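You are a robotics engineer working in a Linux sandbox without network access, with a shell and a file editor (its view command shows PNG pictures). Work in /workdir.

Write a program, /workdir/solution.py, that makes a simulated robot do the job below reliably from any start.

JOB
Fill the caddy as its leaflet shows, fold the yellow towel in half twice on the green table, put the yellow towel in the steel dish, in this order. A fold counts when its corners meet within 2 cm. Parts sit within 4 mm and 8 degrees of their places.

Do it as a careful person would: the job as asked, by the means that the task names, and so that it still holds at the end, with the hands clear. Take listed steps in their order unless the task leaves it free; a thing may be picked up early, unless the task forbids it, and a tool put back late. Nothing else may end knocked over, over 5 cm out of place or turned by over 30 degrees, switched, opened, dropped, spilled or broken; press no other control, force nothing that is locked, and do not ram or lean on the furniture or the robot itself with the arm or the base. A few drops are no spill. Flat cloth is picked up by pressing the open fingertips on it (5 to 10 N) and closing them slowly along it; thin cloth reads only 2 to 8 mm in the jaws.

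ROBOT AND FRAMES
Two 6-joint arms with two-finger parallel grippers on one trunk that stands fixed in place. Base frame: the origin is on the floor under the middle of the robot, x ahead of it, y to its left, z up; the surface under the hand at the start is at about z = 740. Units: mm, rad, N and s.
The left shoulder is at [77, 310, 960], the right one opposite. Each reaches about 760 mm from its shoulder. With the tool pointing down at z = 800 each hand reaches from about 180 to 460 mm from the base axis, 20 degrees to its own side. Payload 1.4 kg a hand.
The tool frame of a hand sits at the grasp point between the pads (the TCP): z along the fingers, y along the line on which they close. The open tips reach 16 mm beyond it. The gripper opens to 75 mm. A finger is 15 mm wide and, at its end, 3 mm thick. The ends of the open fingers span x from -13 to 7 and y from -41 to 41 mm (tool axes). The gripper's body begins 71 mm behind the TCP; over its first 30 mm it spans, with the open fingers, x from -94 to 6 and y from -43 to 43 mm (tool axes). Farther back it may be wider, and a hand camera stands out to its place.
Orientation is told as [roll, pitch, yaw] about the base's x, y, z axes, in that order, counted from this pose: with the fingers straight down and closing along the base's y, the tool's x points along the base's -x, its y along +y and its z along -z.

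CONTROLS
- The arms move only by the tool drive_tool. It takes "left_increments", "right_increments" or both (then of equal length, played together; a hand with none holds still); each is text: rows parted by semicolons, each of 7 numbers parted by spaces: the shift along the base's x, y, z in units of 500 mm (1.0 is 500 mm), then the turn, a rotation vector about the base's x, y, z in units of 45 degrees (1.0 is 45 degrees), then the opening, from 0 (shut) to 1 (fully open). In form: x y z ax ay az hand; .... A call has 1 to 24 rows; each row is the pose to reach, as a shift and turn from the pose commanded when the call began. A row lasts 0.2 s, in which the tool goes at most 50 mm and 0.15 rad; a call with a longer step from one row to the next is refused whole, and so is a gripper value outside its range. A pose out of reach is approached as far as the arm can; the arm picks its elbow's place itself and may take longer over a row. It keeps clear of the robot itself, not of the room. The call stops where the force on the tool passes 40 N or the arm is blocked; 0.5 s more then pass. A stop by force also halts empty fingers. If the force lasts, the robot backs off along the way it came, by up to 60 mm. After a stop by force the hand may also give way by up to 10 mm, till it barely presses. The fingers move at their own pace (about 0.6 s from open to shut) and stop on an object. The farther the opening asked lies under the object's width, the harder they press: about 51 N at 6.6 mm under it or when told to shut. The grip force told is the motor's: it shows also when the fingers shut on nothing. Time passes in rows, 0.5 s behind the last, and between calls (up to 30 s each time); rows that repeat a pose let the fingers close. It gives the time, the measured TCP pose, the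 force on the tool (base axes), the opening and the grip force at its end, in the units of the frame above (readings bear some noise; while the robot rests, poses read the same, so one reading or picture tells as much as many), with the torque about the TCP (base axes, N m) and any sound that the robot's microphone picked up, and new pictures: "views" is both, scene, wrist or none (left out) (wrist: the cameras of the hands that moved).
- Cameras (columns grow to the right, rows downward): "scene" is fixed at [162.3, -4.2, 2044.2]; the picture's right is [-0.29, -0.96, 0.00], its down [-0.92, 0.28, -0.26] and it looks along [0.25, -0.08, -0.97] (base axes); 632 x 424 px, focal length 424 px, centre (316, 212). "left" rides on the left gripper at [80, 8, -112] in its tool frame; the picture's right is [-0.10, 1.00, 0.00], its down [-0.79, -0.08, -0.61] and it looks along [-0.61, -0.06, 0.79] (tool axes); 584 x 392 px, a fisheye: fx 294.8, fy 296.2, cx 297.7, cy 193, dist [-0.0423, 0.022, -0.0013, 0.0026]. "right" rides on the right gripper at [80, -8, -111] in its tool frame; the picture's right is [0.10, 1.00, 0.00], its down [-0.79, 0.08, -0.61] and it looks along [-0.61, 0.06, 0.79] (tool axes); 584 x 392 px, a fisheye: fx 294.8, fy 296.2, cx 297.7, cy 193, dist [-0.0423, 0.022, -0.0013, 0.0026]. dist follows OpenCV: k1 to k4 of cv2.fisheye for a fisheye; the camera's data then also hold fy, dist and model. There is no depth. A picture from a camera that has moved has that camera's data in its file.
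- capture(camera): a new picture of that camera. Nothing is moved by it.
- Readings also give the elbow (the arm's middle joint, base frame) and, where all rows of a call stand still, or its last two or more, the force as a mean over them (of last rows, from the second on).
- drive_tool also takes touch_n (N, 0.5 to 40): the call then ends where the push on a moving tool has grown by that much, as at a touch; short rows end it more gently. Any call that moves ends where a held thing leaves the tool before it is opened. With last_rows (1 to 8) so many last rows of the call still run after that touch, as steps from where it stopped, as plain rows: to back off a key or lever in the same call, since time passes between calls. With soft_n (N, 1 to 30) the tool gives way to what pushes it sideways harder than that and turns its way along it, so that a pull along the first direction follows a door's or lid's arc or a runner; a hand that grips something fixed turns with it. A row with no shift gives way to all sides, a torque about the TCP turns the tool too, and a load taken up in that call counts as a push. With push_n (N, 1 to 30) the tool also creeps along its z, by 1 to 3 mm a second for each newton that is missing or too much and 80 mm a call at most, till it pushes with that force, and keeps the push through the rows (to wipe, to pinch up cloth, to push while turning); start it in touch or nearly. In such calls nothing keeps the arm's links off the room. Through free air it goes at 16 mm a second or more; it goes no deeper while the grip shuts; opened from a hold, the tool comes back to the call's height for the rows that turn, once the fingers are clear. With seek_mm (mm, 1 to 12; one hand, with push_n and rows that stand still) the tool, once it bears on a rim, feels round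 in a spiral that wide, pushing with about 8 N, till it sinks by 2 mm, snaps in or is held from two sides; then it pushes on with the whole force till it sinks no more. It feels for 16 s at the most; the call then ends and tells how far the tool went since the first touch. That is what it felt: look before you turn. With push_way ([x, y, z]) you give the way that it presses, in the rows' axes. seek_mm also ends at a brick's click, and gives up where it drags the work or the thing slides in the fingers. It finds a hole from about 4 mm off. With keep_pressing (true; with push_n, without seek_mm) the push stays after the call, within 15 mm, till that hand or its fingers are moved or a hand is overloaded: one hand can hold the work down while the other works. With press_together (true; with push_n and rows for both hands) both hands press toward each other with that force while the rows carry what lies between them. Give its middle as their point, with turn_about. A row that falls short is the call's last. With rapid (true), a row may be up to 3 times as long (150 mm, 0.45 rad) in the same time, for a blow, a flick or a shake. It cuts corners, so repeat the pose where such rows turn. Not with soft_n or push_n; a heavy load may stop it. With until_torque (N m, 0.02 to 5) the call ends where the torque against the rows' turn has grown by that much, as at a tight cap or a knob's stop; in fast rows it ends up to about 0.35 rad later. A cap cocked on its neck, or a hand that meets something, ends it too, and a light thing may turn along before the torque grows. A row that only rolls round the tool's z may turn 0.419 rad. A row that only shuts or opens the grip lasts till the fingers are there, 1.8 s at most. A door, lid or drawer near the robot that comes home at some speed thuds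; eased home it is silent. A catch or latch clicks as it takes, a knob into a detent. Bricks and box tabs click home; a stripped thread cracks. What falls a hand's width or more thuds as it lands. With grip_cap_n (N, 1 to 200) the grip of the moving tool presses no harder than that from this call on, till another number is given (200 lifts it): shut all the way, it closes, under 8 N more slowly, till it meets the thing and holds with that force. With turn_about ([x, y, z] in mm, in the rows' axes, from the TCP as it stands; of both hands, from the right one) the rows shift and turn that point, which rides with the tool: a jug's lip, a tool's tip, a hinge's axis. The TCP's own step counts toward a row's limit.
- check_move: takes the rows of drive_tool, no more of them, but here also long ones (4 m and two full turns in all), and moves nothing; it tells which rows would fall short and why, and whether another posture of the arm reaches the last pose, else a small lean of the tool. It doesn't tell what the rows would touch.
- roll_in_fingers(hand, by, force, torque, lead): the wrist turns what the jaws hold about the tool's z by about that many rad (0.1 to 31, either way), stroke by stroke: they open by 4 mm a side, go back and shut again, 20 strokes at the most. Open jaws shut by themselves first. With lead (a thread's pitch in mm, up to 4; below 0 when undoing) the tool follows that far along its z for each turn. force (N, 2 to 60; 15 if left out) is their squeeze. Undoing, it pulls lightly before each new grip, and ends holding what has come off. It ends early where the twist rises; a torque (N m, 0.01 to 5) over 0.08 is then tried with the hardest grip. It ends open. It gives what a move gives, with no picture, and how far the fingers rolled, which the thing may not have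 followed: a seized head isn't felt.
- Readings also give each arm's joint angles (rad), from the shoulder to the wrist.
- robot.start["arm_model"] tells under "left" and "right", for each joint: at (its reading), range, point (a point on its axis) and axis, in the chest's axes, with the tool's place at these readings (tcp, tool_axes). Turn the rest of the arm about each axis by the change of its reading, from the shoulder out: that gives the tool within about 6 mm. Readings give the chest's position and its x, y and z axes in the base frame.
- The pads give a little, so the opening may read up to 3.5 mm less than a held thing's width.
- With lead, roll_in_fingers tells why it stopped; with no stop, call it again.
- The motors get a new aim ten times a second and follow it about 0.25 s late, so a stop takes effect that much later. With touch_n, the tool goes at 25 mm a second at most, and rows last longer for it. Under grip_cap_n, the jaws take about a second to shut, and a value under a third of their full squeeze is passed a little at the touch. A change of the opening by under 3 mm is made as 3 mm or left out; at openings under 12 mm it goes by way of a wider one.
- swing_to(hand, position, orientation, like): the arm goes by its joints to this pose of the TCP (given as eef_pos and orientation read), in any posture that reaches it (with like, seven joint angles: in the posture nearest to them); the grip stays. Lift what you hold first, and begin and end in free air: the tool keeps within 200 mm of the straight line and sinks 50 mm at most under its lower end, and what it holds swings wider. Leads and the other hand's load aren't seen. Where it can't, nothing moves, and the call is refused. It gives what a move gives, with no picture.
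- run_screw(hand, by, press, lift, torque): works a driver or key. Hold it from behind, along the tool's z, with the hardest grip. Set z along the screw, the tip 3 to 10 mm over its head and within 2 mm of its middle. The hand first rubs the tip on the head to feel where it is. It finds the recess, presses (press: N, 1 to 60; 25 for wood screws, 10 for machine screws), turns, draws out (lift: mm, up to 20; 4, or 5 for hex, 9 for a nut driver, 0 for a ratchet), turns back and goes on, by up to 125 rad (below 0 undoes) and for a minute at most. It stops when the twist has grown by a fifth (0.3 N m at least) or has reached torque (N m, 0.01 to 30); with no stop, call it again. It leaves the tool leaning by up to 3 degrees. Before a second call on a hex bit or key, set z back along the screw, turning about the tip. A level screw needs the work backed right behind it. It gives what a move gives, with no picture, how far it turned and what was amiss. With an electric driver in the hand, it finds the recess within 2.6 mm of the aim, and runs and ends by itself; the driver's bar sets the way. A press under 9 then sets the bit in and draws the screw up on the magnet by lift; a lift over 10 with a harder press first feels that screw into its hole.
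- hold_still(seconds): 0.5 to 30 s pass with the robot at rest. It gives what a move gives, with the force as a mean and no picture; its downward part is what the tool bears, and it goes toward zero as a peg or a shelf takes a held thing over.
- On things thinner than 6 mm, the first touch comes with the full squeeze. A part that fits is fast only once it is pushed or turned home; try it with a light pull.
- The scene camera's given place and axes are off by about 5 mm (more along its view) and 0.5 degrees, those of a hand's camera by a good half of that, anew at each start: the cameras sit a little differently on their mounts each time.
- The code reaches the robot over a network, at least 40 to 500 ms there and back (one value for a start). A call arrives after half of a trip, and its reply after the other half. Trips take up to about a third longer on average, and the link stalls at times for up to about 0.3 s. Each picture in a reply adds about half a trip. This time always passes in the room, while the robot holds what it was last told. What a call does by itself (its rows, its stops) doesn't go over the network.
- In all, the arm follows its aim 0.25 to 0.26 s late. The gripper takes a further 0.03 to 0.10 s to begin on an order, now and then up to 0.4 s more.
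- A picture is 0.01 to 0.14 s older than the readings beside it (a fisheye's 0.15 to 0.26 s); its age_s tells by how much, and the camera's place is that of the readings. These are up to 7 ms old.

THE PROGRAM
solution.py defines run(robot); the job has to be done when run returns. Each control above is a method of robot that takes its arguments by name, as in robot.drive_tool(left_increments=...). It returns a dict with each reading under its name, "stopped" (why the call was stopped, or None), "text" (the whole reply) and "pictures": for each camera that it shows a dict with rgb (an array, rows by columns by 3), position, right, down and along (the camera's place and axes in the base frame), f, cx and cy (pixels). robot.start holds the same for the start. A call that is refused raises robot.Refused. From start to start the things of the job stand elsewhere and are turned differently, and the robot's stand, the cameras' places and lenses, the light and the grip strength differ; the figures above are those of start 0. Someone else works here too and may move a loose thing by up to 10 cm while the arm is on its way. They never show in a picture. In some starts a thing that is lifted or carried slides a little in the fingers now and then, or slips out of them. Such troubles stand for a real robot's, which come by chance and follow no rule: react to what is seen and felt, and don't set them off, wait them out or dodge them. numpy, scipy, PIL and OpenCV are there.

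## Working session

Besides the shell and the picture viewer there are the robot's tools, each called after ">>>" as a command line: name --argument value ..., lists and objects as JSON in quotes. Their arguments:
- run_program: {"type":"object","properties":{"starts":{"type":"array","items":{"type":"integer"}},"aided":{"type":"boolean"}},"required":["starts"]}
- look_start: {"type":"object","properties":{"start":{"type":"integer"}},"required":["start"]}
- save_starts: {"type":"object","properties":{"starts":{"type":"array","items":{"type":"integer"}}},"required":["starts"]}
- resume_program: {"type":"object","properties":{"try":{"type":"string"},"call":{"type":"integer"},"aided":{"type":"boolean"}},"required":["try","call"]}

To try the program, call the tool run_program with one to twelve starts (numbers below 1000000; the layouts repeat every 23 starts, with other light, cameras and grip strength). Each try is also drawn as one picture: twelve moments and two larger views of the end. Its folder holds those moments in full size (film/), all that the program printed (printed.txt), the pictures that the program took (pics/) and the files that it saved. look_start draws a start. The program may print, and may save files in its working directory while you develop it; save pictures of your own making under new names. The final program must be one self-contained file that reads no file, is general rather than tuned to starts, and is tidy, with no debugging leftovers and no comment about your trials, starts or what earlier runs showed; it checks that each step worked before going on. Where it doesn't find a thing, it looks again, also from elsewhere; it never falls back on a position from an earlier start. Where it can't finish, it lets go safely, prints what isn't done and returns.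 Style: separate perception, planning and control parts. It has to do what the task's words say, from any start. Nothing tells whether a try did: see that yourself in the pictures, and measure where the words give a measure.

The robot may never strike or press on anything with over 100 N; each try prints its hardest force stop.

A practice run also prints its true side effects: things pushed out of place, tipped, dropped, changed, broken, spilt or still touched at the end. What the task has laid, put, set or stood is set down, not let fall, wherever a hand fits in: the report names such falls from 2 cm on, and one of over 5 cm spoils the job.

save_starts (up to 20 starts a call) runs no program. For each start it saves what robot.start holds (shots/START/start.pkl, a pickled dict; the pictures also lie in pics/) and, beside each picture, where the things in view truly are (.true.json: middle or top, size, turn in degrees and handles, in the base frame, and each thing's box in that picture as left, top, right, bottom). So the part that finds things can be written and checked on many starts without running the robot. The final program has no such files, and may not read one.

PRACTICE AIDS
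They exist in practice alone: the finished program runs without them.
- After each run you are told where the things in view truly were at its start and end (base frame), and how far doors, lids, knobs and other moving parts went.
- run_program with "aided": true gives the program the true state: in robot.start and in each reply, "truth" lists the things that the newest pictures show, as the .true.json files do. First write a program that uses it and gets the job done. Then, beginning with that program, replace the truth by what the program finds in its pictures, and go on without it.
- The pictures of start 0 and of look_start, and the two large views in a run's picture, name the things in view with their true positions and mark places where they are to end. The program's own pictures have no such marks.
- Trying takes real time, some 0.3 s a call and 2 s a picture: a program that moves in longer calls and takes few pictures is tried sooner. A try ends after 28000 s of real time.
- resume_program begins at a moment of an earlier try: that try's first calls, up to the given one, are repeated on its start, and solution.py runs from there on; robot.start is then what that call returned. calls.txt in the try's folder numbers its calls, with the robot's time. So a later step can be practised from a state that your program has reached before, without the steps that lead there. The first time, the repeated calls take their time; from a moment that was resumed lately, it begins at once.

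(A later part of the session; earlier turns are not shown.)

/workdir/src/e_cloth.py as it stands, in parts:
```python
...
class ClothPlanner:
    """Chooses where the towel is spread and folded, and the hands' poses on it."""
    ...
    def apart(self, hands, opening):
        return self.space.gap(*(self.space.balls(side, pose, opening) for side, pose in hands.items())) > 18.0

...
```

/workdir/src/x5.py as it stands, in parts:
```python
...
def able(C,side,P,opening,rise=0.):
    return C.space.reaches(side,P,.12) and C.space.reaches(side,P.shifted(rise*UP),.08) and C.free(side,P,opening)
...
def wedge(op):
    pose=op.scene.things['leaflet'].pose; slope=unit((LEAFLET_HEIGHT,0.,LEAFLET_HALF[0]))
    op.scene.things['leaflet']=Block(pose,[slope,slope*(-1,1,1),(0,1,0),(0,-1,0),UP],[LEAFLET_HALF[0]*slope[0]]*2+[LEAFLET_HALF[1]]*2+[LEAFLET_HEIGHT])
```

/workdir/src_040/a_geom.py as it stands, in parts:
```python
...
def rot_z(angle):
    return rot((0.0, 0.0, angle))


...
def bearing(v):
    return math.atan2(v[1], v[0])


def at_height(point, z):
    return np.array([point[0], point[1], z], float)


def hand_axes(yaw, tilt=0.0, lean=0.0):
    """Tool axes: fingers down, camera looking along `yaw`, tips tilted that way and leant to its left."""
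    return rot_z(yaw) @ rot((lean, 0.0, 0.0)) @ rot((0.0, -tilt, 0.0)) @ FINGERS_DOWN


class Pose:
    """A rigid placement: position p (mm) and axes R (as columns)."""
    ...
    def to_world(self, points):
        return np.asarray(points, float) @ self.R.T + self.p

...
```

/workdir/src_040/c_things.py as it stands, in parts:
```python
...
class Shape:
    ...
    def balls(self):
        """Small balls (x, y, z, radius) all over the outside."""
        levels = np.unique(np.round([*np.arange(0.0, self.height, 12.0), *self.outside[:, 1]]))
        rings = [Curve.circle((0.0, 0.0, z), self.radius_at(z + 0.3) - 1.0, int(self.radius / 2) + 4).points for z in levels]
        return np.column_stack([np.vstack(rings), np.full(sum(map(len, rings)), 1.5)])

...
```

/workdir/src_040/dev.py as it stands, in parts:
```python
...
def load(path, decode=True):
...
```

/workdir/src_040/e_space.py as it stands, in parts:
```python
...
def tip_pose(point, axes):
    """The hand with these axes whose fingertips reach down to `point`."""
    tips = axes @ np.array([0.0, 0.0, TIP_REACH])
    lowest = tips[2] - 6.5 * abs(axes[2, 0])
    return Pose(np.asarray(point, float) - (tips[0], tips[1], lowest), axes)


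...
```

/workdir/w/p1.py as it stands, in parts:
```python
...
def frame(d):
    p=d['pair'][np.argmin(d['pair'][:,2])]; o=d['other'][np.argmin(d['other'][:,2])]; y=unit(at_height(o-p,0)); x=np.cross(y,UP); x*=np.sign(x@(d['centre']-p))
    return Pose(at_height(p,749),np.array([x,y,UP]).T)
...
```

```bash
cd /workdir; cat src/d_towel.py src/d_scene.py
```

```text
from c_things import *  # build: drop

# ======================================================================================
# Perception: the towel
# ======================================================================================
CLOTH_Z = TABLE_Z + 3.0
TOWEL_WIDTH, TOWEL_LENGTH = 278.0, 385.0
LAYER = 6.0
FLAT_FLAW = 1.4


def fit_line(points):
    """A point on the best straight line through the points, its direction and their scatter about it."""
    middle = points.mean(axis=0)
    values, vectors = np.linalg.eigh((points - middle).T @ (points - middle) / len(points))
    direction = vectors[:, -1] * (np.sign(vectors[:, -1] @ (points[-1] - points[0])) or 1.0)
    return middle, direction, math.sqrt(max(values[-2], 0.0))


def crossing(first, second):
    """Where two level lines (point, direction) meet."""
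    (p, u), (q, v) = first[:2], second[:2]
    return p + u * np.cross(q - p, v)[2] / (np.cross(u, v)[2] + 1e-9)


class Corner:
    """A corner of the outline; `ahead` leaves it anticlockwise along the outline and `behind` clockwise.

    With `under`, it is the corner of the uppermost layer, which lies on so many others.
    """

    def __init__(self, point, ahead, behind, flaw=0.0, index=0, under=0):
        self.point, self.ahead, self.behind, self.flaw, self.index, self.under = point, ahead, behind, flaw, index, under
        self.inward = unit(ahead + behind)

    def placed(self, pose):
        return Corner(pose.to_world(self.point), pose.R @ self.ahead, pose.R @ self.behind, self.flaw, self.index, self.under)

    def uppermost(self, view, under):
        """The corner of the uppermost layer here, as the view shows it."""
        frame = Pose(self.point, rot_z(bearing(self.inward) - math.pi / 4))
        ends = layer_ends(view, frame, self.point[2] + LAYER * under, True)
        return Corner(self.point if ends is None else frame.to_world(ends), *frame.R.T[:2], under=under)


class Hem:
    """A short side of the towel that lies free between two corners, named as seen from outside the cloth.

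    `flat` names the ends that lie flat; at the other one, if there is one, the cloth is bunched.
    """

    def __init__(self, left, right, flat=()):
        self.left, self.right, self.flat = left, right, list(flat)
        self.span, self.along = np.linalg.norm(right.point - left.point), unit(right.point - left.point)
        self.flaw = left.flaw + right.flaw + max(TOWEL_WIDTH - 10.0 - self.span, 0.0) / 25.0


class TowelMap:
    """The towel's outline on the table, put together from views."""

    STEP = 2.0

    def __init__(self, middle, half=450.0, cell=2.0, z=CLOTH_Z):
        self.grid, self.z = Grid(np.asarray(middle)[:2] - half, np.asarray(middle)[:2] + half, cell), z
        self.points = self.grid.points(z)
        self.rgb = np.full(self.points.shape, np.nan, np.float32)
        self.quality = np.zeros(self.grid.shape)
        self.bare = np.zeros(self.grid.shape, bool)
        self.mask = self.bare.copy()
        self.outline = np.zeros((0, 3))
        self.eyes = []

    def add(self, view, hidden=None):
        rgb = view.colours(self.points)
        sight = view.camera.pose.p - self.points
        length = np.linalg.norm(sight, axis=-1)
        quality = np.where(np.isfinite(rgb[..., 0]), (sight[..., 2] / length) ** 3 * 300.0 / (length + 300.0), 0.0)
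        if hidden is not None:
            quality[hidden(view.camera.pose.p, self.points)] = 0.0
        better = quality > self.quality
        self.rgb[better], self.quality[better] = rgb[better], quality[better]
        self.bare |= ndimage.binary_erosion(is_table(rgb) & (quality > 0.1))
        self.eyes.append(view.camera.pose.p)
        self._trace()

    def _trace(self):
        mask = ndimage.binary_closing(is_towel(self.rgb) & ~self.bare, iterations=2)
        labels, count = ndimage.label(ndimage.binary_opening(mask))
        sizes = np.bincount(labels.ravel())[1:] * self.grid.cell ** 2
        if count == 0 or sizes.max() < 1500.0:
            self.mask, self.outline = np.zeros_like(mask), np.zeros((0, 3))
            return
        self.mask = ndimage.binary_fill_holes(ndimage.binary_dilation(labels == sizes.argmax() + 1) & mask)
        fine = cv2.resize(cv2.GaussianBlur(self.mask.astype(np.float32), (0, 0), 0.7), None, fx=2, fy=2)
        contours = cv2.findContours((fine > 0.42).astype(np.uint8), cv2.RETR_EXTERNAL, cv2.CHAIN_APPROX_NONE)[0]
        points = self.grid.place(max(contours, key=len)[:, 0, ::-1] / 2.0 - 0.25, self.z)
        points = ndimage.gaussian_filter1d(points, 1.0, axis=0, mode="wrap")
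        points = points[::-1] if np.cross(points, np.roll(points, -1, axis=0))[:, 2].sum() < 0 else points
        run = np.concatenate([[0.0], np.cumsum(np.linalg.norm(np.diff(points, axis=0), axis=1))])
        self.outline = np.stack([np.interp(np.arange(0.0, run[-1], self.STEP), run, axis) for axis in points.T], 1)

    @property
    def area(self):
        return self.mask.sum() * self.grid.cell ** 2

    @property
    def middle(self):
        return self.points[self.mask].mean(axis=0)

    def doubtful(self, least=0.2):
        """Points of the outline next to which the table has not been seen well."""
        near = ndimage.minimum_filter(self.quality, 7)
        return self.outline[self.grid.lookup(near, self.outline) < least]

    def stretch(self, index, first, last):
        """The outline from `first` to `last` mm onward from the point with this index."""
        steps = np.arange(round(first / self.STEP), round(last / self.STEP), 1 if last > first else -1)
        return self.outline[(index + steps) % len(self.outline)]

    def corners(self):
        """The outline's convex corners, those most like a flat, free corner of the cloth first."""
        if len(self.outline) < 60:
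            return []
        ahead, behind = (np.roll(self.outline, k, axis=0) - self.outline for k in (-10, 10))
        angles = np.arctan2(np.cross(ahead, behind)[:, 2], np.sum(ahead * behind, axis=1)) % (2 * math.pi)
        peaks = (angles == ndimage.minimum_filter1d(angles, 17, mode="wrap")) & (angles < 2.5)
        shade = np.nan_to_num(self.rgb[..., 0])
        seen = ndimage.minimum_filter(self.quality, 5) > 0.05
        corners = []
        for index in np.flatnonzero(peaks):
            lines = [fit_line(self.stretch(index, sign * 6.0, sign * 46.0)) for sign in (1.0, -1.0)]
            point, angle = crossing(*lines), math.acos(np.clip(lines[0][1] @ lines[1][1], -1.0, 1.0))
            blunt = np.linalg.norm(self.stretch(index, -10.0, 10.0) - point, axis=1).min()
            point = point if blunt < 8.0 else self.outline[index]
            patch = point + np.array([a * lines[0][1] + b * lines[1][1]
                                      for a in range(7, 46, 4) for b in range(7, 46, 4) if a + b < 62])
            tones = self.grid.lookup(shade, patch)
            flaw = ((angle - math.pi / 2) / 0.3) ** 2 + (max(blunt - 2.0, 0.0) / 3.0) ** 2
            flaw += (lines[0][2] ** 2 + lines[1][2] ** 2) / 1.2 ** 2 + (tones.std() / (tones.mean() + 1) / 0.1) ** 2
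            if self.grid.lookup(seen, self.stretch(index, -20.0, 20.0)).min() > 0.5:
                corners.append(Corner(point, lines[0][1], lines[1][1], math.sqrt(flaw), index))
        return sorted(corners, key=lambda corner: corner.flaw)

    def tips(self):
        """The corners by how likely they are the cloth's own: in a heap, those stand out farthest."""
        return sorted(self.corners(), key=lambda corner: corner.flaw - min(np.linalg.norm(corner.point - self.middle), 165.0) / 10.0)

    def corner_near(self, point, reach=30.0):
        near = [corner for corner in self.corners() if np.linalg.norm((corner.point - point)[:2]) < reach]
        return near[0] if near else None

    def hem_end(self, held, hem):
        """The corner whose hem, "ahead" or "behind", runs straight to a hand that holds its other end; or None."""
        for corner in self.corners():
            toward = at_height(held - corner.point, 0.0)
            if corner.flaw < 3.5 and 185.0 < np.linalg.norm(toward) < TOWEL_WIDTH + 8.0 and getattr(corner, hem) @ unit(toward) > 0.85:
                return corner
        return None

    def straight_run(self, corner, sign):
        """How far the outline runs on from the corner, ahead (1) or behind (-1), without a bend."""
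        points = self.stretch(corner.index, 0.0, sign * 420.0)
        chords = line_of_sight(points[0], points[10:])[0]
        turned = np.sum(chords[:-12] * line_of_sight(points[10:-12], points[22:])[0], axis=1) < 0.87
        return self.STEP * (14 + np.argmax([*turned, True]))

    def hems(self, left_at=None):
        """The stretches of the outline that are short sides of the towel, the flattest first.

        `left_at` tells where a corner has just been left, which may be too bunched to show as one.
        """
        hems, shade = [], np.nan_to_num(self.rgb[..., 0])
        for left, right in itertools.permutations([corner for corner in self.corners() if corner.flaw < 5.0], 2):
            hem, run = Hem(left, right), self.STEP * ((right.index - left.index) % len(self.outline))
            if not -55.0 < hem.span - TOWEL_WIDTH < 12.0 or run > 1.1 * hem.span:
                continue
            edge, inward = self.stretch(left.index, 16.0, run - 16.0), np.cross(UP, hem.along)
            border = self.grid.lookup(shade, edge[:, None] + np.outer((8.0, 14.0, 20.0, 26.0), inward))
            for end, strip, along in (("left", border[:-35], left.ahead), ("right", border[35:], -right.behind)):
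                if getattr(hem, end).flaw < FLAT_FLAW and along @ hem.along > 0.92 and strip.std() < 0.08 * strip.mean():
                    hem.flat.append(end)
            if hem.flat and np.abs((edge - left.point) @ inward).max() < 20.0:
                hems.append(hem)
        for end, along in (("left", "ahead"), ("right", "behind")) if left_at is not None and not hems else ():
            corner = self.hem_end(left_at, along)
            if corner is not None and corner.flaw < FLAT_FLAW:
                bunch = Corner(corner.point + (TOWEL_WIDTH - 20.0) * unit(left_at - corner.point), UP, UP, 4.0)
                hems.append(Hem(corner, bunch, [end]) if end == "left" else Hem(bunch, corner, [end]))
        return sorted(hems, key=lambda hem: (-len(hem.flat), hem.flaw))

    def rectangle(self, yaw=0.0):
        """The rectangle that fits the outline's sides, with its x axis near this yaw."""
        turn = math.radians(cv2.minAreaRect(self.outline[:, :2].astype(np.float32))[2])
        frame = Pose(self.middle, rot_z(yaw + wrap(4 * (turn - yaw)) / 4))
        for _ in range(2):
            local = frame.to_local(self.outline)[:, :2]
            scaled = (local - (local.max(axis=0) + local.min(axis=0)) / 2) / np.ptp(local, axis=0)
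            sides = [(sign * scaled[:, axis] > 0.25) & (np.abs(scaled[:, 1 - axis]) < 0.4)
                     for axis in (0, 1) for sign in (-1, 1)]
            slopes = [np.polyfit(local[side, 1 - k // 2], local[side, k // 2], 1)[0] for k, side in enumerate(sides)]
            low, high = np.reshape([np.median(local[side, k // 2]) for k, side in enumerate(sides)], (2, 2)).T
            frame = frame @ Pose((*(low + high) / 2, 0.0), rot_z(np.mean(slopes * np.array([-1, -1, 1, 1]))))
        return Rectangle(frame, high - low, np.abs(np.max(np.abs(frame.to_local(self.outline)[:, :2]) - (high - low) / 2, axis=1)))


class Rectangle:
    """The folded towel's frame and size, and how far its outline strays from that."""

    def __init__(self, frame, size, strays=0.0):
        self.frame, self.size, self.stray = frame, size, float(np.quantile(strays, 0.95))

    def corner_frame(self, x, y):
        """The frame at a corner (x and y are 1 or -1) whose axes run inward along the sides."""
        return self.frame @ Pose((x * self.size[0] / 2, y * self.size[1] / 2, 0.0), np.diag([-x, -y, 1.0]))

    def corner(self, x, y, under=0):
        frame = self.corner_frame(x, y)
        return Corner(frame.p, *frame.R.T[:2][::int(x * y)], under=under)

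    def corners(self):
        return [self.corner(x, y) for x, y in ((-1, 1), (-1, -1), (1, -1), (1, 1))]

    def fits(self, length, width):
        return self.stray < 14.0 and all(-12.0 < excess < 24.0 for excess in self.size - (length, width))


def layer_ends(view, corner, z, uppermost):
    """Where the uppermost layer, or else the cloth as a whole, ends at this corner frame; None if that is not seen.

    Lines are followed outward from within the cloth: a layer's edge shows as a sudden fall in brightness.
    """
    run, depths = np.arange(65.0, -30.0, -0.5), np.array([15.0, 15.0, 0.0])
    for axis, spread in ((0, 30.0), (1, 30.0), (0, 14.0), (1, 14.0)):
        lines = depths[1 - axis] + np.linspace(4.0, 4.0 + spread, 12)
        rgb = view.colours(at_height(corner.p, z) + lines[:, None, None] * corner.R[:, 1 - axis]
                           + run[:, None] * corner.R[:, axis])
        shade = ndimage.gaussian_filter(np.log(rgb[..., 0] + rgb[..., 1] + 10.0), 0.7)
        ends = (rgb[..., 0] < 1.35 * rgb[..., 2])[:, 3:-2] | uppermost & (shade[:, :-5] - shade[:, 5:] > 0.13)
        if ends.any(axis=1).mean() < 0.7:
            return None
        depths[axis] = np.median(run[ends.argmax(axis=1)][ends.any(axis=1)]) - (2.0 if uppermost else 1.0)
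    return depths


class Heap(Thing):
    """The towel as something to keep clear of: a mound over its outline."""

    def __init__(self, towel):
        self.grid, self.middle = towel.grid, towel.middle
        self.gaps = towel.grid.cell * (ndimage.distance_transform_edt(~towel.mask)
                                       - ndimage.distance_transform_edt(towel.mask))

    def distance(self, points):
        gaps, heights = self.grid.lookup(self.gaps, points, 200.0), np.asarray(points)[..., 2] - TABLE_Z
        return np.maximum(np.maximum(gaps + 8.0, heights - 55.0), 0.7 * (gaps + heights))

    def hides(self, eye, points):
        rays = line_of_sight(eye, points)[0]
        return np.any([self.distance(points - back * rays) < -3.0 for back in (10.0, 25.0, 40.0)], axis=0)
from d_towel import *  # build: drop

# ======================================================================================
# Perception: the scene as a whole
# ======================================================================================
# The plate that carries the arms reaches out over the table.
PLATE = Block.box(Pose((0.0, 0.0, 841.0), np.eye(3)), (168.0, 500.0, 16.0))
HOLE_DEPTH = 17.0
# Where each part belongs, in the leaflet's order: its hole, and its foot's height above that hole's floor.
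SEATS = {"bowl": ("bowl", 0.0), "soap": ("bowl", 4.0), "lid": ("bowl", 36.0), "wax": ("wax", 0.0),
         "oil": ("oil", 0.0), "talc": ("talc", 0.0), "flask": ("flask", 0.0), "brush": ("brush", 0.0)}


def seat_in_caddy(name):
    hole, rise = SEATS[name]
    return Pose((*CADDY_HOLES[hole][:2], rise - HOLE_DEPTH), np.eye(3))


class Scene:
    """Where the things are, kept up to date from the views."""

    def __init__(self, calibration):
        self.calibration = calibration
        self.things = {}
        self.seated = {}
        self.lost = set()

    @property
    def empty_holes(self):
        return [name for name in CADDY_HOLES if name not in self.seated]

    def seat(self, name):
        return self.calibration.caddy @ seat_in_caddy(name)

    def hidden(self, *but, held=()):
        return hidden_by([thing for name, thing in self.things.items() if name not in but] + [PLATE, *held])

    def follow_caddy(self):
        caddy = self.calibration.caddy
        half_height = (CADDY_TOP - TABLE_Z) / 2
        self.things["caddy"] = Block.box(caddy.shifted(-half_height * UP), (*CADDY_HALF, half_height))
        for name, place in self.seated.items():
            self.things[name] = Solid(SHAPES[name], caddy @ place)

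    def align(self, view, held=()):
        """Place the view exactly, by the caddy and the table's edges. Tells whether the caddy was where it is thought to be."""
        found = self.calibration.absorb(view, self.empty_holes, self.hidden("caddy", held=held))
        if self.calibration.has_caddy:
            self.follow_caddy()
        return found

    def find_caddy(self, views, held=()):
        """Search the views for the caddy (near its last place, if it had one), and confirm it by its edges."""
        calibration = self.calibration
        known, last = calibration.has_caddy, calibration.state[calibration.CADDY].copy()
        grid = Grid(last[:2] - 250.0, last[:2] + 250.0, 3.0) if known else Grid((50.0, -750.0), (800.0, 750.0), 4.0)
        yaws = last[2] + np.arange(-0.9, 0.91, 0.075) if known else np.arange(0.0, 2 * math.pi, 0.1)
        for view in views:
            score, place = search_caddy(view, grid, yaws, self.empty_holes)
            if score > 0.3:
                calibration.set_caddy(place)
                self.follow_caddy()
                if self.align(view, held):
                    return True
        calibration.set_caddy(last)
        calibration.has_caddy = known
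        self.follow_caddy()
        return False

    def free_feet(self, views, middle=None, reach=None):
        """Places on the table that the views show as not bare and that no large thing takes up."""
        points = table_grid(self.calibration, 5.0).points(TABLE_Z).reshape(-1, 3)
        keep = top_view(views, points, "table") < 0.62
        keep &= np.any([np.isfinite(view.colours(points)[:, 0]) for view in views], axis=0)
        for name in {"caddy", "dish", "leaflet"} & set(self.things):
            keep &= self.things[name].distance(points + 5.0 * UP) > 3.0
        return points[keep if middle is None else keep & (np.linalg.norm(points - middle, axis=1) < reach)]

    def find_part(self, name, views, feet):
        """Search these places for a loose part; tells whether it was found."""
        for _ in range(3):
            score, foot = search_part(views, SHAPES[name], feet) if len(feet) else (0.0, None)
            if score < 0.3:
                break
            near = sorted(views, key=lambda view: -part_evidence(view, SHAPES[name], foot[None])[1][0])[:3]
            part, share = fit_part(near, Solid.standing(SHAPES[name], foot), on_level(4.0), self.hidden(name, "towel"))
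            if share > 0.45:
                self.things[name] = part
                self.lost.discard(name)
                return True
            feet = feet[np.linalg.norm(feet - foot, axis=1) > 15.0]
        self.lost.add(name)
        return False

    def take_in(self, views, in_hand=()):
        """Find everything anew in views of the whole table."""
        self.things = {}
        for view in views:
            self.calibration.place(view)
        if not self.find_caddy(views):
            self.things = {}
            return
        for view in views:
            self.align(view)
        if not self.calibration.has_table:
            self.calibration.set_table(search_table(views))
            for view in views + views:
                self.align(view)
        for name, search in (("dish", search_dish), ("leaflet", search_leaflet)):
            thing = search(views, self.calibration)
            self.things.update({name: thing} if thing else {})
        feet = self.free_feet(views)
        for name in SEATS:
            if name not in self.seated and name not in in_hand:
                self.find_part(name, views, feet)
        towel = TowelMap(self.calibration.table.p, TABLE_HALF[1], 4.0)
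        for view in views:
            towel.add(view)
        if towel.area:
            self.things["towel"] = Heap(towel)

    def check_parts(self, view, held=()):
        """See whether the loose parts that the view should show are still there, and follow those that are not."""
        for name in [name for name in SEATS if name in self.things and name not in self.seated]:
            part = self.things[name]
            axis = part.pose.to_world(np.outer((0.1, 0.5, 0.9), part.shape.height * UP))
            agreement, weight = part_evidence(view, part.shape, part.pose.p[None])
            if weight[0] < 0.45 or self.hidden(name, held=held)(view.camera.pose.p, axis).any():
                continue
            fitted, share = fit_part([view], part, on_level(3.0), self.hidden(name, held=held))
            if share > 0.45:
                self.things[name] = fitted
            elif agreement[0] < 0.25:
                self.find_part(name, [view], self.free_feet([view], part.pose.p, 130.0))

    def shows_soap_in_bowl(self, view):
        """Whether the bowl stands in its hole and is pink where the seated soap has its top."""
        seat = self.seat("soap")
        top = seat.to_world(Curve.circle((0.0, 0.0, SHAPES["soap"].height), 10.0, 24).points)
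        pink = likeness(view.colours(top), COLOUR_NAMES.index("pink"))
        bowl = fit_part([view], self.things["bowl"], on_level(1.0, 1.0, 0.02), hidden_by([PLATE]), (4.0, 2.5, 2.0))
        note('soap', np.sum(pink > 0.1), np.isfinite(pink).sum(), np.nanmedian(pink), bowl[1])
        return np.sum(pink > 0.05) >= max(8, 0.7 * np.isfinite(pink).sum()) and bowl[1] > 0.3
```

```bash
cd /workdir/runs; for r in 03[6-9]_* 04*; do echo "== $r"; grep -h four $r/dbg.txt 2>/dev/null | cut -c1-120 | awk 'NR%1==0' | tail -14; done | cut -c1-118 | tail -130
```

```text
== 036_start54
== 037_start54
== 038_start54
411 hang four 3201[294,-136,794] [4,22,2] [-21,24,241] [-21,23,252] max 32  tips [ 281. -101. 1040.] [ 327.   31. 1037
424 near four 3201[329,-151,743] [9,13,0] [3,27,56] [3,26,67] max 27  tips [ 340. -121.  803.] [385.   7. 798.]
429 hang four 3201[293,-139,797] [3,19,1] [-22,28,239] [-22,27,250] max 36  tips [ 282. -101. 1040.] [ 324.   31. 1036
442 near four 3201[332,-147,743] [5,13,1] [2,21,55] [2,20,66] max 21  tips [ 340. -123.  802.] [387.   6. 800.]
== 039_start54
== 040_start54
412 hang four 3201[286,-93,762] [11,-19,22] [-11,-13,268] [-11,-13,270] max 24  tips [ 315.   38. 1027.] [ 269.  -94. 
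421 near four 2301[358,-143,744] [-58,39,4] [27,9,58] [27,9,60] max 90  tips [432.  -5. 798.] [ 385. -137.  800.]
== 041_start54
== 042_start54
== 043_start54
440 near four 3201[500,-219,743] [-6,4,9] [-55,-19,67] [-42,-21,73] max 58  tips [508. -85. 801.] [ 467. -197.  807.]
444 before four 3201[500,-219,743] [-6,5,9] [-57,-13,52] [-45,-13,62] max 59  tips [492. -69. 796.] [ 464. -186.  797.
451 pressed four 3210[501,-219,743] [-6,5,4] [-24,-8,38] [-32,-4,41] max 32  tips
455 opened four 3201[496,-218,742] [-5,4,4] [-21,-22,15] [23,-8,49] max 46  tips
459 left four 1320[540,-249,743] [-50,14,0] [-56,18,5] [-43,-11,14] max 59  tips
463 rect four 1320[540,-249,743] [-50,14,0] [-56,18,5] [-43,-11,14] max 59 [ 489.  -127.2  743. ] -0.39 [175.9 203.9] 
481 pinched four 1320[509,-235,749] [-24,35,4] [-26,41,30] [-9,35,34] max 49  tips [ 468. -178.  761.]
485 lifted four 1320[475,-205,966] [-24,37,3] [-25,43,28] [-8,37,33] max 49  tips [ 434. -145.  978.]
489 over four 1320[413,-523,963] [29,22,8] [35,27,32] [37,10,40] max 45  tips [ 451. -490.  976.]
493 laid four 1320[254,-525,777] [23,26,6] [35,31,28] [37,12,36] max 46  tips [ 289. -486.  787.]
500 pressed four 1320[237,-528,751] [18,30,7] [31,34,29] [33,16,37] max 47  tips
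504 opened four 1302[227,-563,747] [-3,55,0] [-23,40,4] [0,61,5] max 61  tips
511 rect four 1302[227,-563,747] [-52,17,0] [-47,-7,3] [-56,22,5] max 60 [ 322.1 -487.7  750. ] -1.72 [173.8 201. ] 9
== 044_start54
349 lifted four 0312[301,-19,788] [-5,-44,0] [22,14,4] [5,-58,7] max 74  tips [397. -56. 882.]
353 over four 3201[420,8,762] [-6,-12,2] [9,8,7] [45,6,25] max 54  tips [480. -31. 879.]
357 half four 0231[401,39,743] [-28,-17,1] [-15,-8,3] [6,-22,10] max 35  tips [437. -85. 808.]
362 laid four 2301[347,-46,743] [14,5,2] [20,11,5] [21,-12,19] max 24  tips [ 370. -170.  754.]
366 out four 2301[347,-46,743] [14,5,2] [20,11,4] [20,-11,19] max 23  tips
370 rect four 2301[347,-46,743] [14,5,2] [20,11,4] [20,-11,19] max 23 [ 405.  -126.7  743. ] 1.23 [155.4 197.1] 8
== 045_start54
349 lifted four 3012[308,-57,769] [-3,13,2] [19,34,17] [-3,-8,20] max 47  tips [372. -56. 888.]
353 over four 0312[438,32,762] [-6,1,0] [18,-26,16] [-14,0,16] max 42  tips [478. -31. 881.]
357 half four 3021[437,28,743] [8,4,4] [-17,1,7] [12,-13,23] max 32  tips [435. -85. 805.]
362 laid four 3201[393,-29,743] [-26,-1,0] [1,2,5] [-5,-21,18] max 29  tips [ 372. -170.  757.]
366 out four 3201[393,-29,743] [-26,1,0] [1,3,5] [-5,-19,17] max 29  tips
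370 rect four 3201[393,-29,743] [-26,1,0] [1,3,5] [-5,-19,17] max 29 [ 429.8 -137.9  743. ] 1.06 [152.6 199.5] 7
== 046_start54
418 shut four 3201[349,-66,743] [-15,-12,0] [6,2,3] [0,-19,19] max 25  tips [ 346. -211.  746.]
422 over four 3021[442,-9,743] [6,11,9] [-32,-8,14] [40,12,37] max 75  tips [479. -33. 886.]
424 laid four 0231[370,-13,743] [-22,-9,0] [-15,-18,0] [-3,-25,19] max 25  tips [ 371. -170.  755.]
428 out four 0231[370,-12,743] [-23,-9,0] [-16,-19,0] [-4,-26,19] max 26  tips
432 rect four 0231[370,-12,743] [-23,-9,0] [-16,-19,0] [-4,-26,19] max 26 [ 403.2 -120.7  743. ] 1.01 [151.6 197.5] 4
432 == four 0231[370,-12,743] [-24,-7,0] [-18,-17,0] [-7,-25,19] max 26
441 down four 0231[370,-12,743] [-24,-7,0] [-18,-17,0] [-7,-25,19] max 26  tips
445 in four 0231[370,-12,743] [-24,-7,0] [-18,-17,0] [-7,-25,19] max 26  tips
450 shut four 0231[369,-16,743] [-24,-5,0] [-17,-16,0] [-7,-24,19] max 25  tips [ 370. -175.  752.]
454 over four 2301[431,-12,743] [15,-5,4] [34,25,10] [57,5,35] max 58  tips [477. -33. 882.]
456 laid four 3201[393,-35,743] [-25,-15,0] [1,30,5] [-5,1,27] max 52  tips [ 371. -170.  754.]
460 out four 0231[370,-15,743] [-27,-45,0] [-2,-31,0] [-2,-27,25] max 53  tips
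465 rect four 0231[370,-15,743] [-27,-45,0] [-2,-31,0] [-2,-27,25] max 53 [ 407.9 -115.4  743. ] 1.03 [149.8 192.8] 17
465 == four 0231[370,-15,743] [-32,-41,0] [-6,-31,0] [-5,-26,25] max 53
== 047_start54
== 048_start54
362 over four 2301[525,30,765] [9,26,5] [25,27,7] [58,16,54] max 61  tips [ 571. -117.  885.] [528.  19. 890.]
366 half four 3201[535,59,743] [-12,-24,0] [22,1,3] [-4,-2,33] max 42  tips [ 504. -137.  805.] [464.   0. 813.]
371 laid four 3201[476,30,743] [-10,-25,0] [6,-1,4] [-32,2,18] max 38  tips [ 400. -168.  755.] [358. -32. 757.]
375 out four 3201[478,30,743] [-11,-25,0] [6,0,4] [-31,2,18] max 37  tips
381 rect four 3201[478,30,743] [-11,-25,0] [6,0,4] [-31,2,18] max 37 [437.  -82.3 743. ] 0.35 [159.3 196.3] 7
381 == four 3201[478,30,743] [-12,-24,0] [6,0,4] [-31,4,18] max 37
== 049_start54
363 laid four 3021[487,2,742] [26,20,1] [0,-2,4] [33,-7,32] max 34  tips [401. -79. 755.]
367 out four 3021[487,2,742] [26,20,1] [0,-2,4] [33,-7,32] max 34  tips
371 rect four 3021[487,2,742] [26,20,1] [0,-2,4] [33,-7,32] max 34 [459.  -69.8 743. ] 0.1 [150.9 198.6] 9
371 == four 3021[487,2,742] [23,23,1] [0,-2,4] [34,-3,32] max 34
384 shut four 3021[496,9,742] [20,16,1] [0,-3,5] [31,-4,35] max 31  tips [416.  -2. 754.] [ 435. -147.  755.]
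388 over four 0321[587,58,776] [-40,3,4] [-39,-3,9] [19,-10,29] max 61  tips [559.  30. 893.] [ 591. -118.  893.]
393 laid four 3201[507,42,743] [-16,-6,0] [5,-9,3] [-15,-16,20] max 22  tips [384.  -6. 756.] [ 416. -155.  756.]
400 rect four 3201[508,43,743] [-17,-7,0] [5,-9,3] [-15,-16,21] max 22 [457.  -72.3 743. ] 0.2 [155.1 205.1] 8
400 == four 3201[508,43,743] [-17,-7,0] [5,-9,3] [-15,-16,21] max 22
413 shut four 3201[510,49,743] [-16,-8,0] [4,-8,5] [-18,-15,20] max 23  tips [407.  -9. 758.] [ 446. -154.  757.]
417 over four 2031[547,56,767] [45,-8,12] [7,6,13] [57,-9,51] max 58  tips [557.  32. 890.] [ 587. -121.  887.]
422 laid four 3201[498,55,743] [-16,-10,0] [5,-17,5] [-25,-18,19] max 31  tips [385.  -4. 759.] [ 416. -158.  757.]
429 rect four 3201[500,55,743] [-15,-10,0] [6,-17,5] [-24,-19,19] max 30 [456.  -67.5 743. ] 0.22 [152.2 210.7] 7
429 == four 3201[500,55,743] [-16,-10,0] [5,-18,5] [-25,-18,19] max 30
```

```bash
cd /workdir/runs; for r in 019_* 022_*; do echo "$r: $(grep -h -i -E 'f2|four|fold2|dish' $r/printed.txt 2>/dev/null | cut -c1-170 | tr '\n' '|')"; done; for r in 02[3-9]_* 03[0-5]*; do echo "$r: $(grep -h -E 'rect four' $r/dbg.txt 2>/dev/null | cut -c1-100 | tr '\n' '|')"; done
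```

```text
019_start34: 
019_start35: f2 206 149 -3 e10 [ 12. -15.  -9.] e23 [21. -7.  4.] max 22.0 call 328|
019_start36: f2 218 143 0 e10 [-52. -17.  -6.] e23 [-10.  12.   0.] max 55.0 call 350|
019_start37: 
019_start38: 
019_start39: 
019_start40: f2 189 278 -7 e10 [   6. -119.    7.] e23 [ 40. 110.   5.] max 275.0 call 267|
019_start41: 
019_start42: 
019_start43: 
019_start44: f2 242 172 -4 e10 [10. -8.  0.] e23 [ 52. -24.  19.] max 65.0 call 247|
019_start45: f2 200 157 1 e10 [24. -6. 10.] e23 [ 26. -32.   4.] max 96.0 call 397|
022_start46: 
022_start47: 
022_start48: f2 four [304,-174,743] [14,-4,5] [16,-20,8] [-3,59,24] max 81|f2b four [304,-174,743] [14,-4,5] [16,-20,8] [-3,59,24] max 81|dish four [313,-467,747] [-3,20,0] [42,71,0] [-17,16,12] max 82|
022_start49: f2 four [320,-229,747] [12,-10,1] [4,-18,2] [16,-3,20] max 19|f2b four [320,-229,747] [12,-10,1] [4,-18,2] [16,-3,20] max 19|TROUBLE the fold has not come out square 502 four [287,-652,746] [-11,-25,0] [-81,-85,11] [-90,-58,25] max 117|
022_start50: f2 four [303,-187,744] [18,-15,1] [0,-9,4] [5,-3,24] max 23|f2b four [302,-188,744] [19,-15,2] [0,-8,4] [3,-4,23] max 24|dish four [353,-603,746] [16,-4,1] [-10,21,1] [-36,-28,38] max 57|
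022_start51: 
022_start52: 
022_start53: 
022_start54: f2 four [329,-202,743] [-19,31,0] [-4,26,5] [-12,80,21] max 81|f2b four [329,-202,743] [-19,31,0] [-4,26,5] [-12,80,21] max 81|dish four [306,-477,747] [-35,-38,0] [-17,-42,1] [-71,-63,12] max 95|
022_start55: f2 four [321,-174,743] [9,-12,4] [14,-4,13] [23,58,35] max 71|f2b four [321,-174,743] [9,-12,4] [14,-4,13] [23,58,35] max 71|TROUBLE the fold has not come out square 427 four [253,-529,747] [-13,-33,0] [-36,-114,29] [-26,-100,39] max 120|
022_start56: 
022_start57: 
023_start54: 
024_start54: 
025_start54: 
026_start54: 
027_start54: 
028_start54: 
029_start54: 
030_start54: 
031_start54: 
032_start54: 
033_start54: 
034_start54: 
035_start54: 
```

```bash
cd /workdir
sed -n 1,218p src/a_geom.py | grep -n -A9 -E "^def (hand_axes|tip_pose|straight|rot)\b"; cat src/e_space.py; cat runs/048_start54/dbg.txt | cut -c1-200
```

```text
32:def rot(vector):
33-    """Rotation matrix of a rotation vector."""
34-    angle = math.sqrt(vector[0] ** 2 + vector[1] ** 2 + vector[2] ** 2)
35-    if angle < 1e-12:
36-        return np.eye(3)
37-    k = skew(np.asarray(vector, float) / angle)
38-    return np.eye(3) + math.sin(angle) * k + (1 - math.cos(angle)) * (k @ k)
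39-
40-
41-def rotvec(matrix):
--
61:def hand_axes(yaw, tilt=0.0, lean=0.0):
62-    """Tool axes: fingers down, camera looking along `yaw`, tips tilted that way and leant to its left."""
63-    return rot_z(yaw) @ rot((lean, 0.0, 0.0)) @ rot((0.0, -tilt, 0.0)) @ FINGERS_DOWN
64-
65-
66-class Pose:
67-    """A rigid placement: position p (mm) and axes R (as columns)."""
68-
69-    def __init__(self, p, R):
70-        self.p = np.array(p, float)
from d_scene import *  # build: drop

# ======================================================================================
# Planning: free space, routes and viewpoints
# ======================================================================================
FULL_OPENING = 75.0
TIP_REACH = 19.0
ROW_STEP, ROW_TURN = 45.0, 0.13


def other(side):
    return SIDES[1 - SIDES.index(side)]


def straight(start, end, step=ROW_STEP, turn=ROW_TURN):
    """Poses along a straight line, at most `step` mm and `turn` rad apart."""
    twist = start.twist_to(end)
    count = max(1, math.ceil(max(np.linalg.norm(twist[:3]) / step, np.linalg.norm(twist[3:]) / turn) - 1e-6))
    return [start.nudged(twist * (k + 1) / count) for k in range(count)]


@functools.lru_cache(maxsize=None)
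def hand_balls(side, opening):
    """The hand as balls (x, y, z, radius) in its tool frame."""
    balls = []
    for sign in (1.0, -1.0):
        for z in (TIP_REACH - 2, 8.0, 0.0, -8.0, -16.0, -24.0, -32.0, -42.0, -54.0):
            thick, far = finger_thickness(z), finger_far_edge(z)
            for share in np.linspace(0.0, 1.0, 2 + int((6.0 - far) / 12)):
                x = 5.0 + share * (far - 4.0)
                balls.append((x, sign * (opening / 2 + 1.0 + thick * (1.0 - 0.6 * share) - 2.0), z, 2.0))
                balls.append((x, sign * (opening / 2 + 2.0), z, 2.0))
    balls += [(x, y, -72.0, 13.0) for x in np.linspace(-88, -5, 6) for y in np.linspace(-38, 38, 6)]
    balls += [(-44.0, 0.0, z, 33.0) for z in (-105.0, -135.0, -165.0)]
    across = 8.0 if side == "left" else -8.0
    balls += [(x, across, -122.0, 7.0) for x in np.linspace(-5, 65, 6)] + [(88.0, across, -121.0, 22.0)]
    return np.array(balls)


def tip_pose(point, axes):
    """The hand with these axes whose fingertips reach down to `point`."""
    tips = axes @ np.array([0.0, 0.0, TIP_REACH])
    lowest = tips[2] - 6.5 * abs(axes[2, 0])
    return Pose(np.asarray(point, float) - (tips[0], tips[1], lowest), axes)


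class Space:
    """What the arms must keep clear of, and ways for them that do."""

    def __init__(self, scene):
        self.scene, self.calibration = scene, scene.calibration
        self.kinematics = {side: errors.kinematics for side, errors in self.calibration.errors.items()}
        post = Shape((0, 0), (68, 0, "black"), (68, 300, "black"), (0, 300, "black"))
        self.body = [PLATE, Block.box(Pose((-60.0, 0.0, 1300.0), np.eye(3)), (60.0, 60.0, 600.0))]
        self.body += [Solid.standing(post, self.kinematics[side].base) for side in SIDES]
        self.arms = {}

    def reaches(self, side, pose, least=0.04):
        kinematics = self.kinematics[side]
        margin = kinematics.margin(pose)
        if margin < least - 0.1 or margin > least + 0.25:
            return margin > least
        return kinematics.margin(self.calibration.reading_for(side, pose)) > least

    def balls(self, side, pose, opening, load=None):
        """The hand, what it holds (balls in the tool frame), the wrist and the forearm as balls."""
        hand = hand_balls(side, round(opening))
        hand = hand if load is None else np.vstack([hand, load])
        kinematics = self.kinematics[side]
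        joints = kinematics.chain(kinematics.inverse(pose)[0])[1]
        links = [joints[3] + share * (joints[2] - joints[3]) for share in np.linspace(0.0, 0.8, 5)]
        links += [joints[4], (joints[3] + joints[4]) / 2]
        return np.vstack([np.column_stack([pose.to_world(hand[:, :3]), hand[:, 3]]),
                          np.column_stack([links, np.full(len(links), 38.0)])])

    def note_arm(self, side, pose, opening):
        self.arms[side] = self.balls(side, pose, opening)

    @staticmethod
    def gap(first, second):
        """The least distance between two arms' balls, less the berth that the robot itself gives their links."""
        radii = [balls[:, 3] + 14.0 * (balls[:, 3] > 30.0) for balls in (first, second)]
        return float(np.min(distance.cdist(first[:, :3], second[:, :3]) - radii[0][:, None] - radii[1]))

    def clearance(self, side, pose, opening, load=None, ignore=()):
        """The least distance from the arm to the things, the robot's body and (unless ignored) the other arm."""
        balls = self.balls(side, pose, opening, load)
        gaps = [min(thing.gap(balls) for thing in self.body)]
        if gaps[0] < 35.0:
            as_read = self.balls(side, self.calibration.reading_for(side, pose), opening)
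            gaps.append(min(thing.gap(as_read) for thing in self.body) - 6.0)
        gaps += [thing.gap(balls) for name, thing in self.scene.things.items() if name not in ignore]
        bulky = balls[balls[:, 3] > 5.0]
        gaps.append(np.min(bulky[:, 2] - bulky[:, 3]) - TABLE_Z)
        if other(side) in self.arms and "arm" not in ignore:
            gaps.append(self.gap(balls, self.arms[other(side)]) - 10.0)
        return float(min(gaps))

    def lifted(self, side, pose, z):
        """The pose at another height, drawn back toward the shoulder as far as reach demands."""
        back = -heading(self.kinematics[side].azimuth(pose.p))
        for retreat in np.arange(0.0, 200.0, 12.0):
            trial = Pose(at_height(pose.p + retreat * back, z), pose.R)
            if self.reaches(side, trial, 0.07):
                return trial
        return None

    def sweep(self, side, start, end):
        """Poses on the way that the joints take from one pose to another, with the height kept even."""
        kinematics = self.kinematics[side]
        first, last = kinematics.inverse(start)[0], kinematics.inverse(end)[0]
        count = max(len(straight(start, end)), math.ceil(np.abs(last - first)[0] * 550 / ROW_STEP),
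                    math.ceil(np.abs(last - first)[3:].max() / ROW_TURN * 0.8))
        poses = []
        for share in np.arange(1, count) / count:
            pose = kinematics.forward(first + share * (last - first))
            level = Pose(at_height(pose.p, start.p[2] + share * (end.p[2] - start.p[2])), pose.R)
            poses.append(level if kinematics.margin(level) > 0.16 else pose)
        return poses + [end]

    def route(self, side, start, goal, opening, load=None, ignore=(), margin=18.0):
        """True poses that lead from start to goal, as low as the things between them allow; None if none do."""
        ends = [self.clearance(side, pose, opening, load, ignore) for pose in (start, goal)]
        best = (-np.inf, None)
        low, high = sorted((start.p[2], goal.p[2]))
        for z in [None] + [z for z in np.arange(low + 30.0, max(high, 1000.0) + 31.0, 35.0)]:
            first, last = (pose if z is None or pose.p[2] >= z else self.lifted(side, pose, z)
                           for pose in (start, goal))
            if first is None or last is None:
                continue
            way = (straight(start, first) if first is not start else []) + self.sweep(side, first, last)
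            way += straight(last, goal) if last is not goal else []
            slack = np.inf
            for before, after in zip([start] + way, way):
                for pose in (before.toward(after, 0.5), after):
                    need = min(margin, *(end - 1.0 + 0.15 * np.linalg.norm((pose.p - place.p)[:2])
                                         for end, place in zip(ends, (start, goal))))
                    slack = min(slack, self.clearance(side, pose, opening, load, ignore) - need)
                if slack < best[0]:
                    break
            if slack > best[0] and all(self.reaches(side, pose, 0.0) for pose in way):
                best = (slack, way)
            if best[0] >= 0.0:
                break
        return best[1] if best[0] > -0.5 * margin else None

    def viewpoint(self, side, points, heights, near=None, avoid=(), turns=(0.0, 0.5, -0.5, 1.1, -1.1, 1.6, -1.6)):
        """The hand pose whose camera shows most of the points, seen steeply; None if there is none."""
        mount, kinematics = self.calibration.mounts[side], self.kinematics[side]
        middle = points.mean(axis=0)
        azimuth = kinematics.azimuth(middle)
        trials = []
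        for turn, tilt, height, aim in itertools.product(turns, (-0.15, 0.0, 0.2, 0.4, 0.6, 0.8), heights,
                                                         (0.15, 0.3, 0.45)):
            axes = rot_z(azimuth) @ rot((0.0, -tilt, 0.0)) @ rot_z(turn) @ FINGERS_DOWN
            sight = axes @ np.array([-math.sin(aim), 0.0, math.cos(aim)])
            eye = middle + sight * height / sight[2]
            pose = Pose(eye - axes @ mount.p, axes)
            if sight[2] > -0.4 or kinematics.margin(pose) < 0.05 or np.linalg.norm((pose.p - kinematics.base)[:2]) < 200.0:
                continue
            local = (points - eye) @ axes
            ahead, across = np.arctan2(-local[:, 0], local[:, 2]), np.arctan2(local[:, 1], local[:, 2])
            shown = (ahead > 0.05) & (ahead < 0.52) & (np.abs(across) < 0.8)
            steep = (eye - points)[:, 2] / np.linalg.norm(eye - points, axis=1)
            score = np.mean(shown * steep) - 0.02 * abs(turn) - 0.05 * abs(aim - 0.3)
            score -= 0.0 if near is None else 1e-4 * np.linalg.norm(pose.p - near.p)
            score -= sum(0.5 for seen in avoid if np.linalg.norm(seen - eye) < 70.0)
            trials.append((score, pose))
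        for score, pose in sorted(trials, key=lambda trial: -trial[0]):
            if self.reaches(side, pose, 0.12) and self.clearance(side, pose, FULL_OPENING) > 25.0:
                return pose
        return None
333 start pairs [317,89,743][6,-3,7] [312,-184,743][15,-5,6] OLD tips
333 spine 0.4 0.2 -0.1 0.6
336 end right [-0.9  3.2  0. ] -0.0 wide 287.26
342 pinch right 60.0 12.0 tilt 5.7 width 6.9
342 one pairs [331,91,743][6,-5,7] [324,-185,743][19,-3,6]  tips [481. -60. 759.]
346 tugged pairs [428,48,743][8,-4,7] [266,-174,743][20,-2,6]  tips [ 457. -168.  758.]
349 end left [ 8.7 15.1  0. ] -0.02 wide 276.23
355 pinch left 60.0 12.0 tilt 22.8 width 7.7
358 both pairs [404,36,743][5,-14,7] [266,-144,743][18,-7,6]  tips [ 456. -168.  758.] [348. -75. 763.]
358 half 72.59
358 lay 380 -100 0.3 [True, True, True]
362 over four 2301[525,30,765] [9,26,5] [25,27,7] [58,16,54] max 61  tips [ 571. -117.  885.] [528.  19. 890.]
366 half four 3201[535,59,743] [-12,-24,0] [22,1,3] [-4,-2,33] max 42  tips [ 504. -137.  805.] [464.   0. 813.]
371 laid four 3201[476,30,743] [-10,-25,0] [6,-1,4] [-32,2,18] max 38  tips [ 400. -168.  755.] [358. -32. 757.]
375 out four 3201[478,30,743] [-11,-25,0] [6,0,4] [-31,2,18] max 37  tips
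381 rect four 3201[478,30,743] [-11,-25,0] [6,0,4] [-31,2,18] max 37 [437.  -82.3 743. ] 0.35 [159.3 196.3] 7
381 == four 3201[478,30,743] [-12,-24,0] [6,0,4] [-31,4,18] max 37
381 saved f2
```

```bash
cd /workdir; cat > src/x7.py <<'E'
"""dev-only: fold 2 as a tent over two face grips"""
from x6 import *
def ridge_hand(line,side,half,tilt,cant):
    return tip_pose(line.to_world((0.,OUTWARD[side]*half,0.)),hand_axes(bearing(line.R[:,0]),tilt,-OUTWARD[side]*cant))
def ridge_pair(C,line,half,tilts,cant,opening,rise=0.):
    H={s:ridge_hand(line,s,half,tilts[s],cant) for s in SIDES}
    return H if all(able(C,s,H[s],opening,rise) for s in SIDES) and C.apart(H,opening) else None
E
cat > w/q7.py <<'E'
import sys; sys.path.insert(0,'/workdir/src')
from x7 import *
import pickle
op,n,truth,F,*_=pickle.load(open('/workdir/runs/022_start54/state_f1b.pkl','rb')); wedge(op); C=ClothPlanner(op.space)
print(F.frame.p,bearing(F.frame.R[:,0]),F.size)
line=Pose(at_height(F.frame.p,TABLE_Z+3.3),F.frame.R@rot_z(math.pi/2)); half=F.size[0]/2-14
print('right first',[round(t,1) for t in np.arange(-.4,.7,.1) if able(C,'right',ridge_hand(line,'right',half,t,.14),48.,30.)])
pivot=line.to_world((0,120.,0))
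for turn in np.arange(.3,1.6,.15):
    L=Pose(pivot+rot_z(-turn)@(line.p-pivot)-15*turn*(rot_z(-turn)@line.R[:,1]),rot_z(-turn)@line.R)
    ok={s:[round(float(t),1) for t in np.arange(-.4,.7,.1) if able(C,s,ridge_hand(L,s,half,t,.14),48.,30.)] for s in SIDES}
    ap=[round(C.space.gap(C.space.balls('left',ridge_hand(L,'left',half,0,.14),48),C.space.balls('right',ridge_hand(L,'right',half-24,0,c),10))) for c in (.14,.4,.7)]
    print(round(turn,2),L.p,ok,ap)
for beta in (0.,.3,.6):
  for x,y,h in ((380,-100,18),(560,-100,175),(500,-100,175),(330,-100,18),(380,-40,18),(540,-40,175)):
    L=Pose((x,y,740+h),rot_z(beta))
    print(beta,x,y,h,{t:[round(float(c),1) for c in np.arange(.2,1.51,.1) if ridge_pair(C,L,72.,dict(left=t,right=t),c,10.)][::-1][:1] for t in (0.,.2,.4,.6)})
E
mkdir -p /tmp/rp; cd /tmp/rp; python /workdir/w/q7.py
```

```text
[409.  -54.2 743. ] 0.0008726415580689804 [200.2 284.4]
right first [np.float64(0.3), np.float64(0.4), np.float64(0.5), np.float64(0.6)]
0.3 [408.  -91.  743.3] {'left': [], 'right': [0.1, 0.2, 0.3, 0.4, 0.5, 0.6]} [40, 27, 40]
0.45 [ 403.2 -109.4  743.3] {'left': [-0.4, -0.3, -0.2, -0.1], 'right': [-0.0, 0.1, 0.2, 0.3, 0.4, 0.5, 0.6]} [53, 48, 57]
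0.6 [ 395.5 -127.1  743.3] {'left': [-0.4, -0.3, -0.2, -0.1, -0.0, 0.1, 0.2, 0.3], 'right': [-0.1, -0.0, 0.1, 0.2, 0.3, 0.4, 0.5, 0.6]} [63, 77, 74]
0.75 [ 385.1 -143.7  743.3] {'left': [-0.4, -0.3, -0.2, -0.1, -0.0, 0.1, 0.2, 0.3, 0.4, 0.5], 'right': [-0.2, -0.1, -0.0, 0.1, 0.2, 0.3, 0.4, 0.5, 0.6]} [62, 94, 98]
0.9 [ 372.1 -158.9  743.3] {'left': [-0.4, -0.3, -0.2, -0.1, -0.0, 0.1, 0.2, 0.3, 0.4], 'right': [-0.3, -0.2, -0.1, -0.0, 0.1, 0.2, 0.3, 0.4, 0.5, 0.6]} [62, 98, 115]
1.05 [ 356.7 -172.   743.3] {'left': [-0.4, -0.3, -0.2, -0.1, -0.0, 0.1, 0.2], 'right': [-0.4, -0.3, -0.2, -0.1, -0.0, 0.1, 0.2, 0.3, 0.4, 0.5, 0.6]} [62, 98, 115]
1.2 [ 339.1 -182.9  743.3] {'left': [-0.4, -0.3, -0.2, -0.1, -0.0, 0.1], 'right': [-0.4, -0.3, -0.2, -0.1, -0.0, 0.1, 0.2, 0.3, 0.4, 0.5, 0.6]} [64, 98, 115]
1.35 [ 319.8 -191.2  743.3] {'left': [-0.4, -0.3, -0.2, -0.1, -0.0, 0.1], 'right': [-0.4, -0.3, -0.2, -0.1, -0.0, 0.1, 0.2, 0.3, 0.4, 0.5]} [66, 98, 115]
1.5 [ 299.2 -196.5  743.3] {'left': [-0.3, -0.2, -0.1, -0.0], 'right': [-0.4, -0.3, -0.2, -0.1, -0.0, 0.1]} [64, 98, 115]
0.0 380 -100 18 {0.0: [1.1], 0.2: [1.1], 0.4: [1.1], 0.6: [1.1]}
0.0 560 -100 175 {0.0: [], 0.2: [1.4], 0.4: [1.5], 0.6: [1.5]}
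0.0 500 -100 175 {0.0: [1.1], 0.2: [1.4], 0.4: [1.5], 0.6: [1.5]}
0.0 330 -100 18 {0.0: [1.1], 0.2: [1.1], 0.4: [], 0.6: []}
0.0 380 -40 18 {0.0: [0.9], 0.2: [0.8], 0.4: [1.1], 0.6: [0.9]}
0.0 540 -40 175 {0.0: [], 0.2: [1.5], 0.4: [1.5], 0.6: [1.5]}
0.3 380 -100 18 {0.0: [1.1], 0.2: [1.1], 0.4: [1.1], 0.6: [0.9]}
0.3 560 -100 175 {0.0: [], 0.2: [], 0.4: [], 0.6: [1.5]}
0.3 500 -100 175 {0.0: [], 0.2: [], 0.4: [1.4], 0.6: [1.5]}
0.3 330 -100 18 {0.0: [0.7], 0.2: [], 0.4: [], 0.6: []}
0.3 380 -40 18 {0.0: [1.1], 0.2: [0.9], 0.4: [0.9], 0.6: [0.9]}
0.3 540 -40 175 {0.0: [], 0.2: [], 0.4: [1.4], 0.6: [1.5]}
0.6 380 -100 18 {0.0: [0.8], 0.2: [0.7], 0.4: [0.5], 0.6: [0.3]}
0.6 560 -100 175 {0.0: [], 0.2: [], 0.4: [], 0.6: []}
0.6 500 -100 175 {0.0: [], 0.2: [], 0.4: [0.3], 0.6: [1.0]}
0.6 330 -100 18 {0.0: [0.2], 0.2: [], 0.4: [], 0.6: []}
0.6 380 -40 18 {0.0: [0.8], 0.2: [0.7], 0.4: [0.5], 0.6: [0.3]}
0.6 540 -40 175 {0.0: [], 0.2: [], 0.4: [], 0.6: [0.4]}
```

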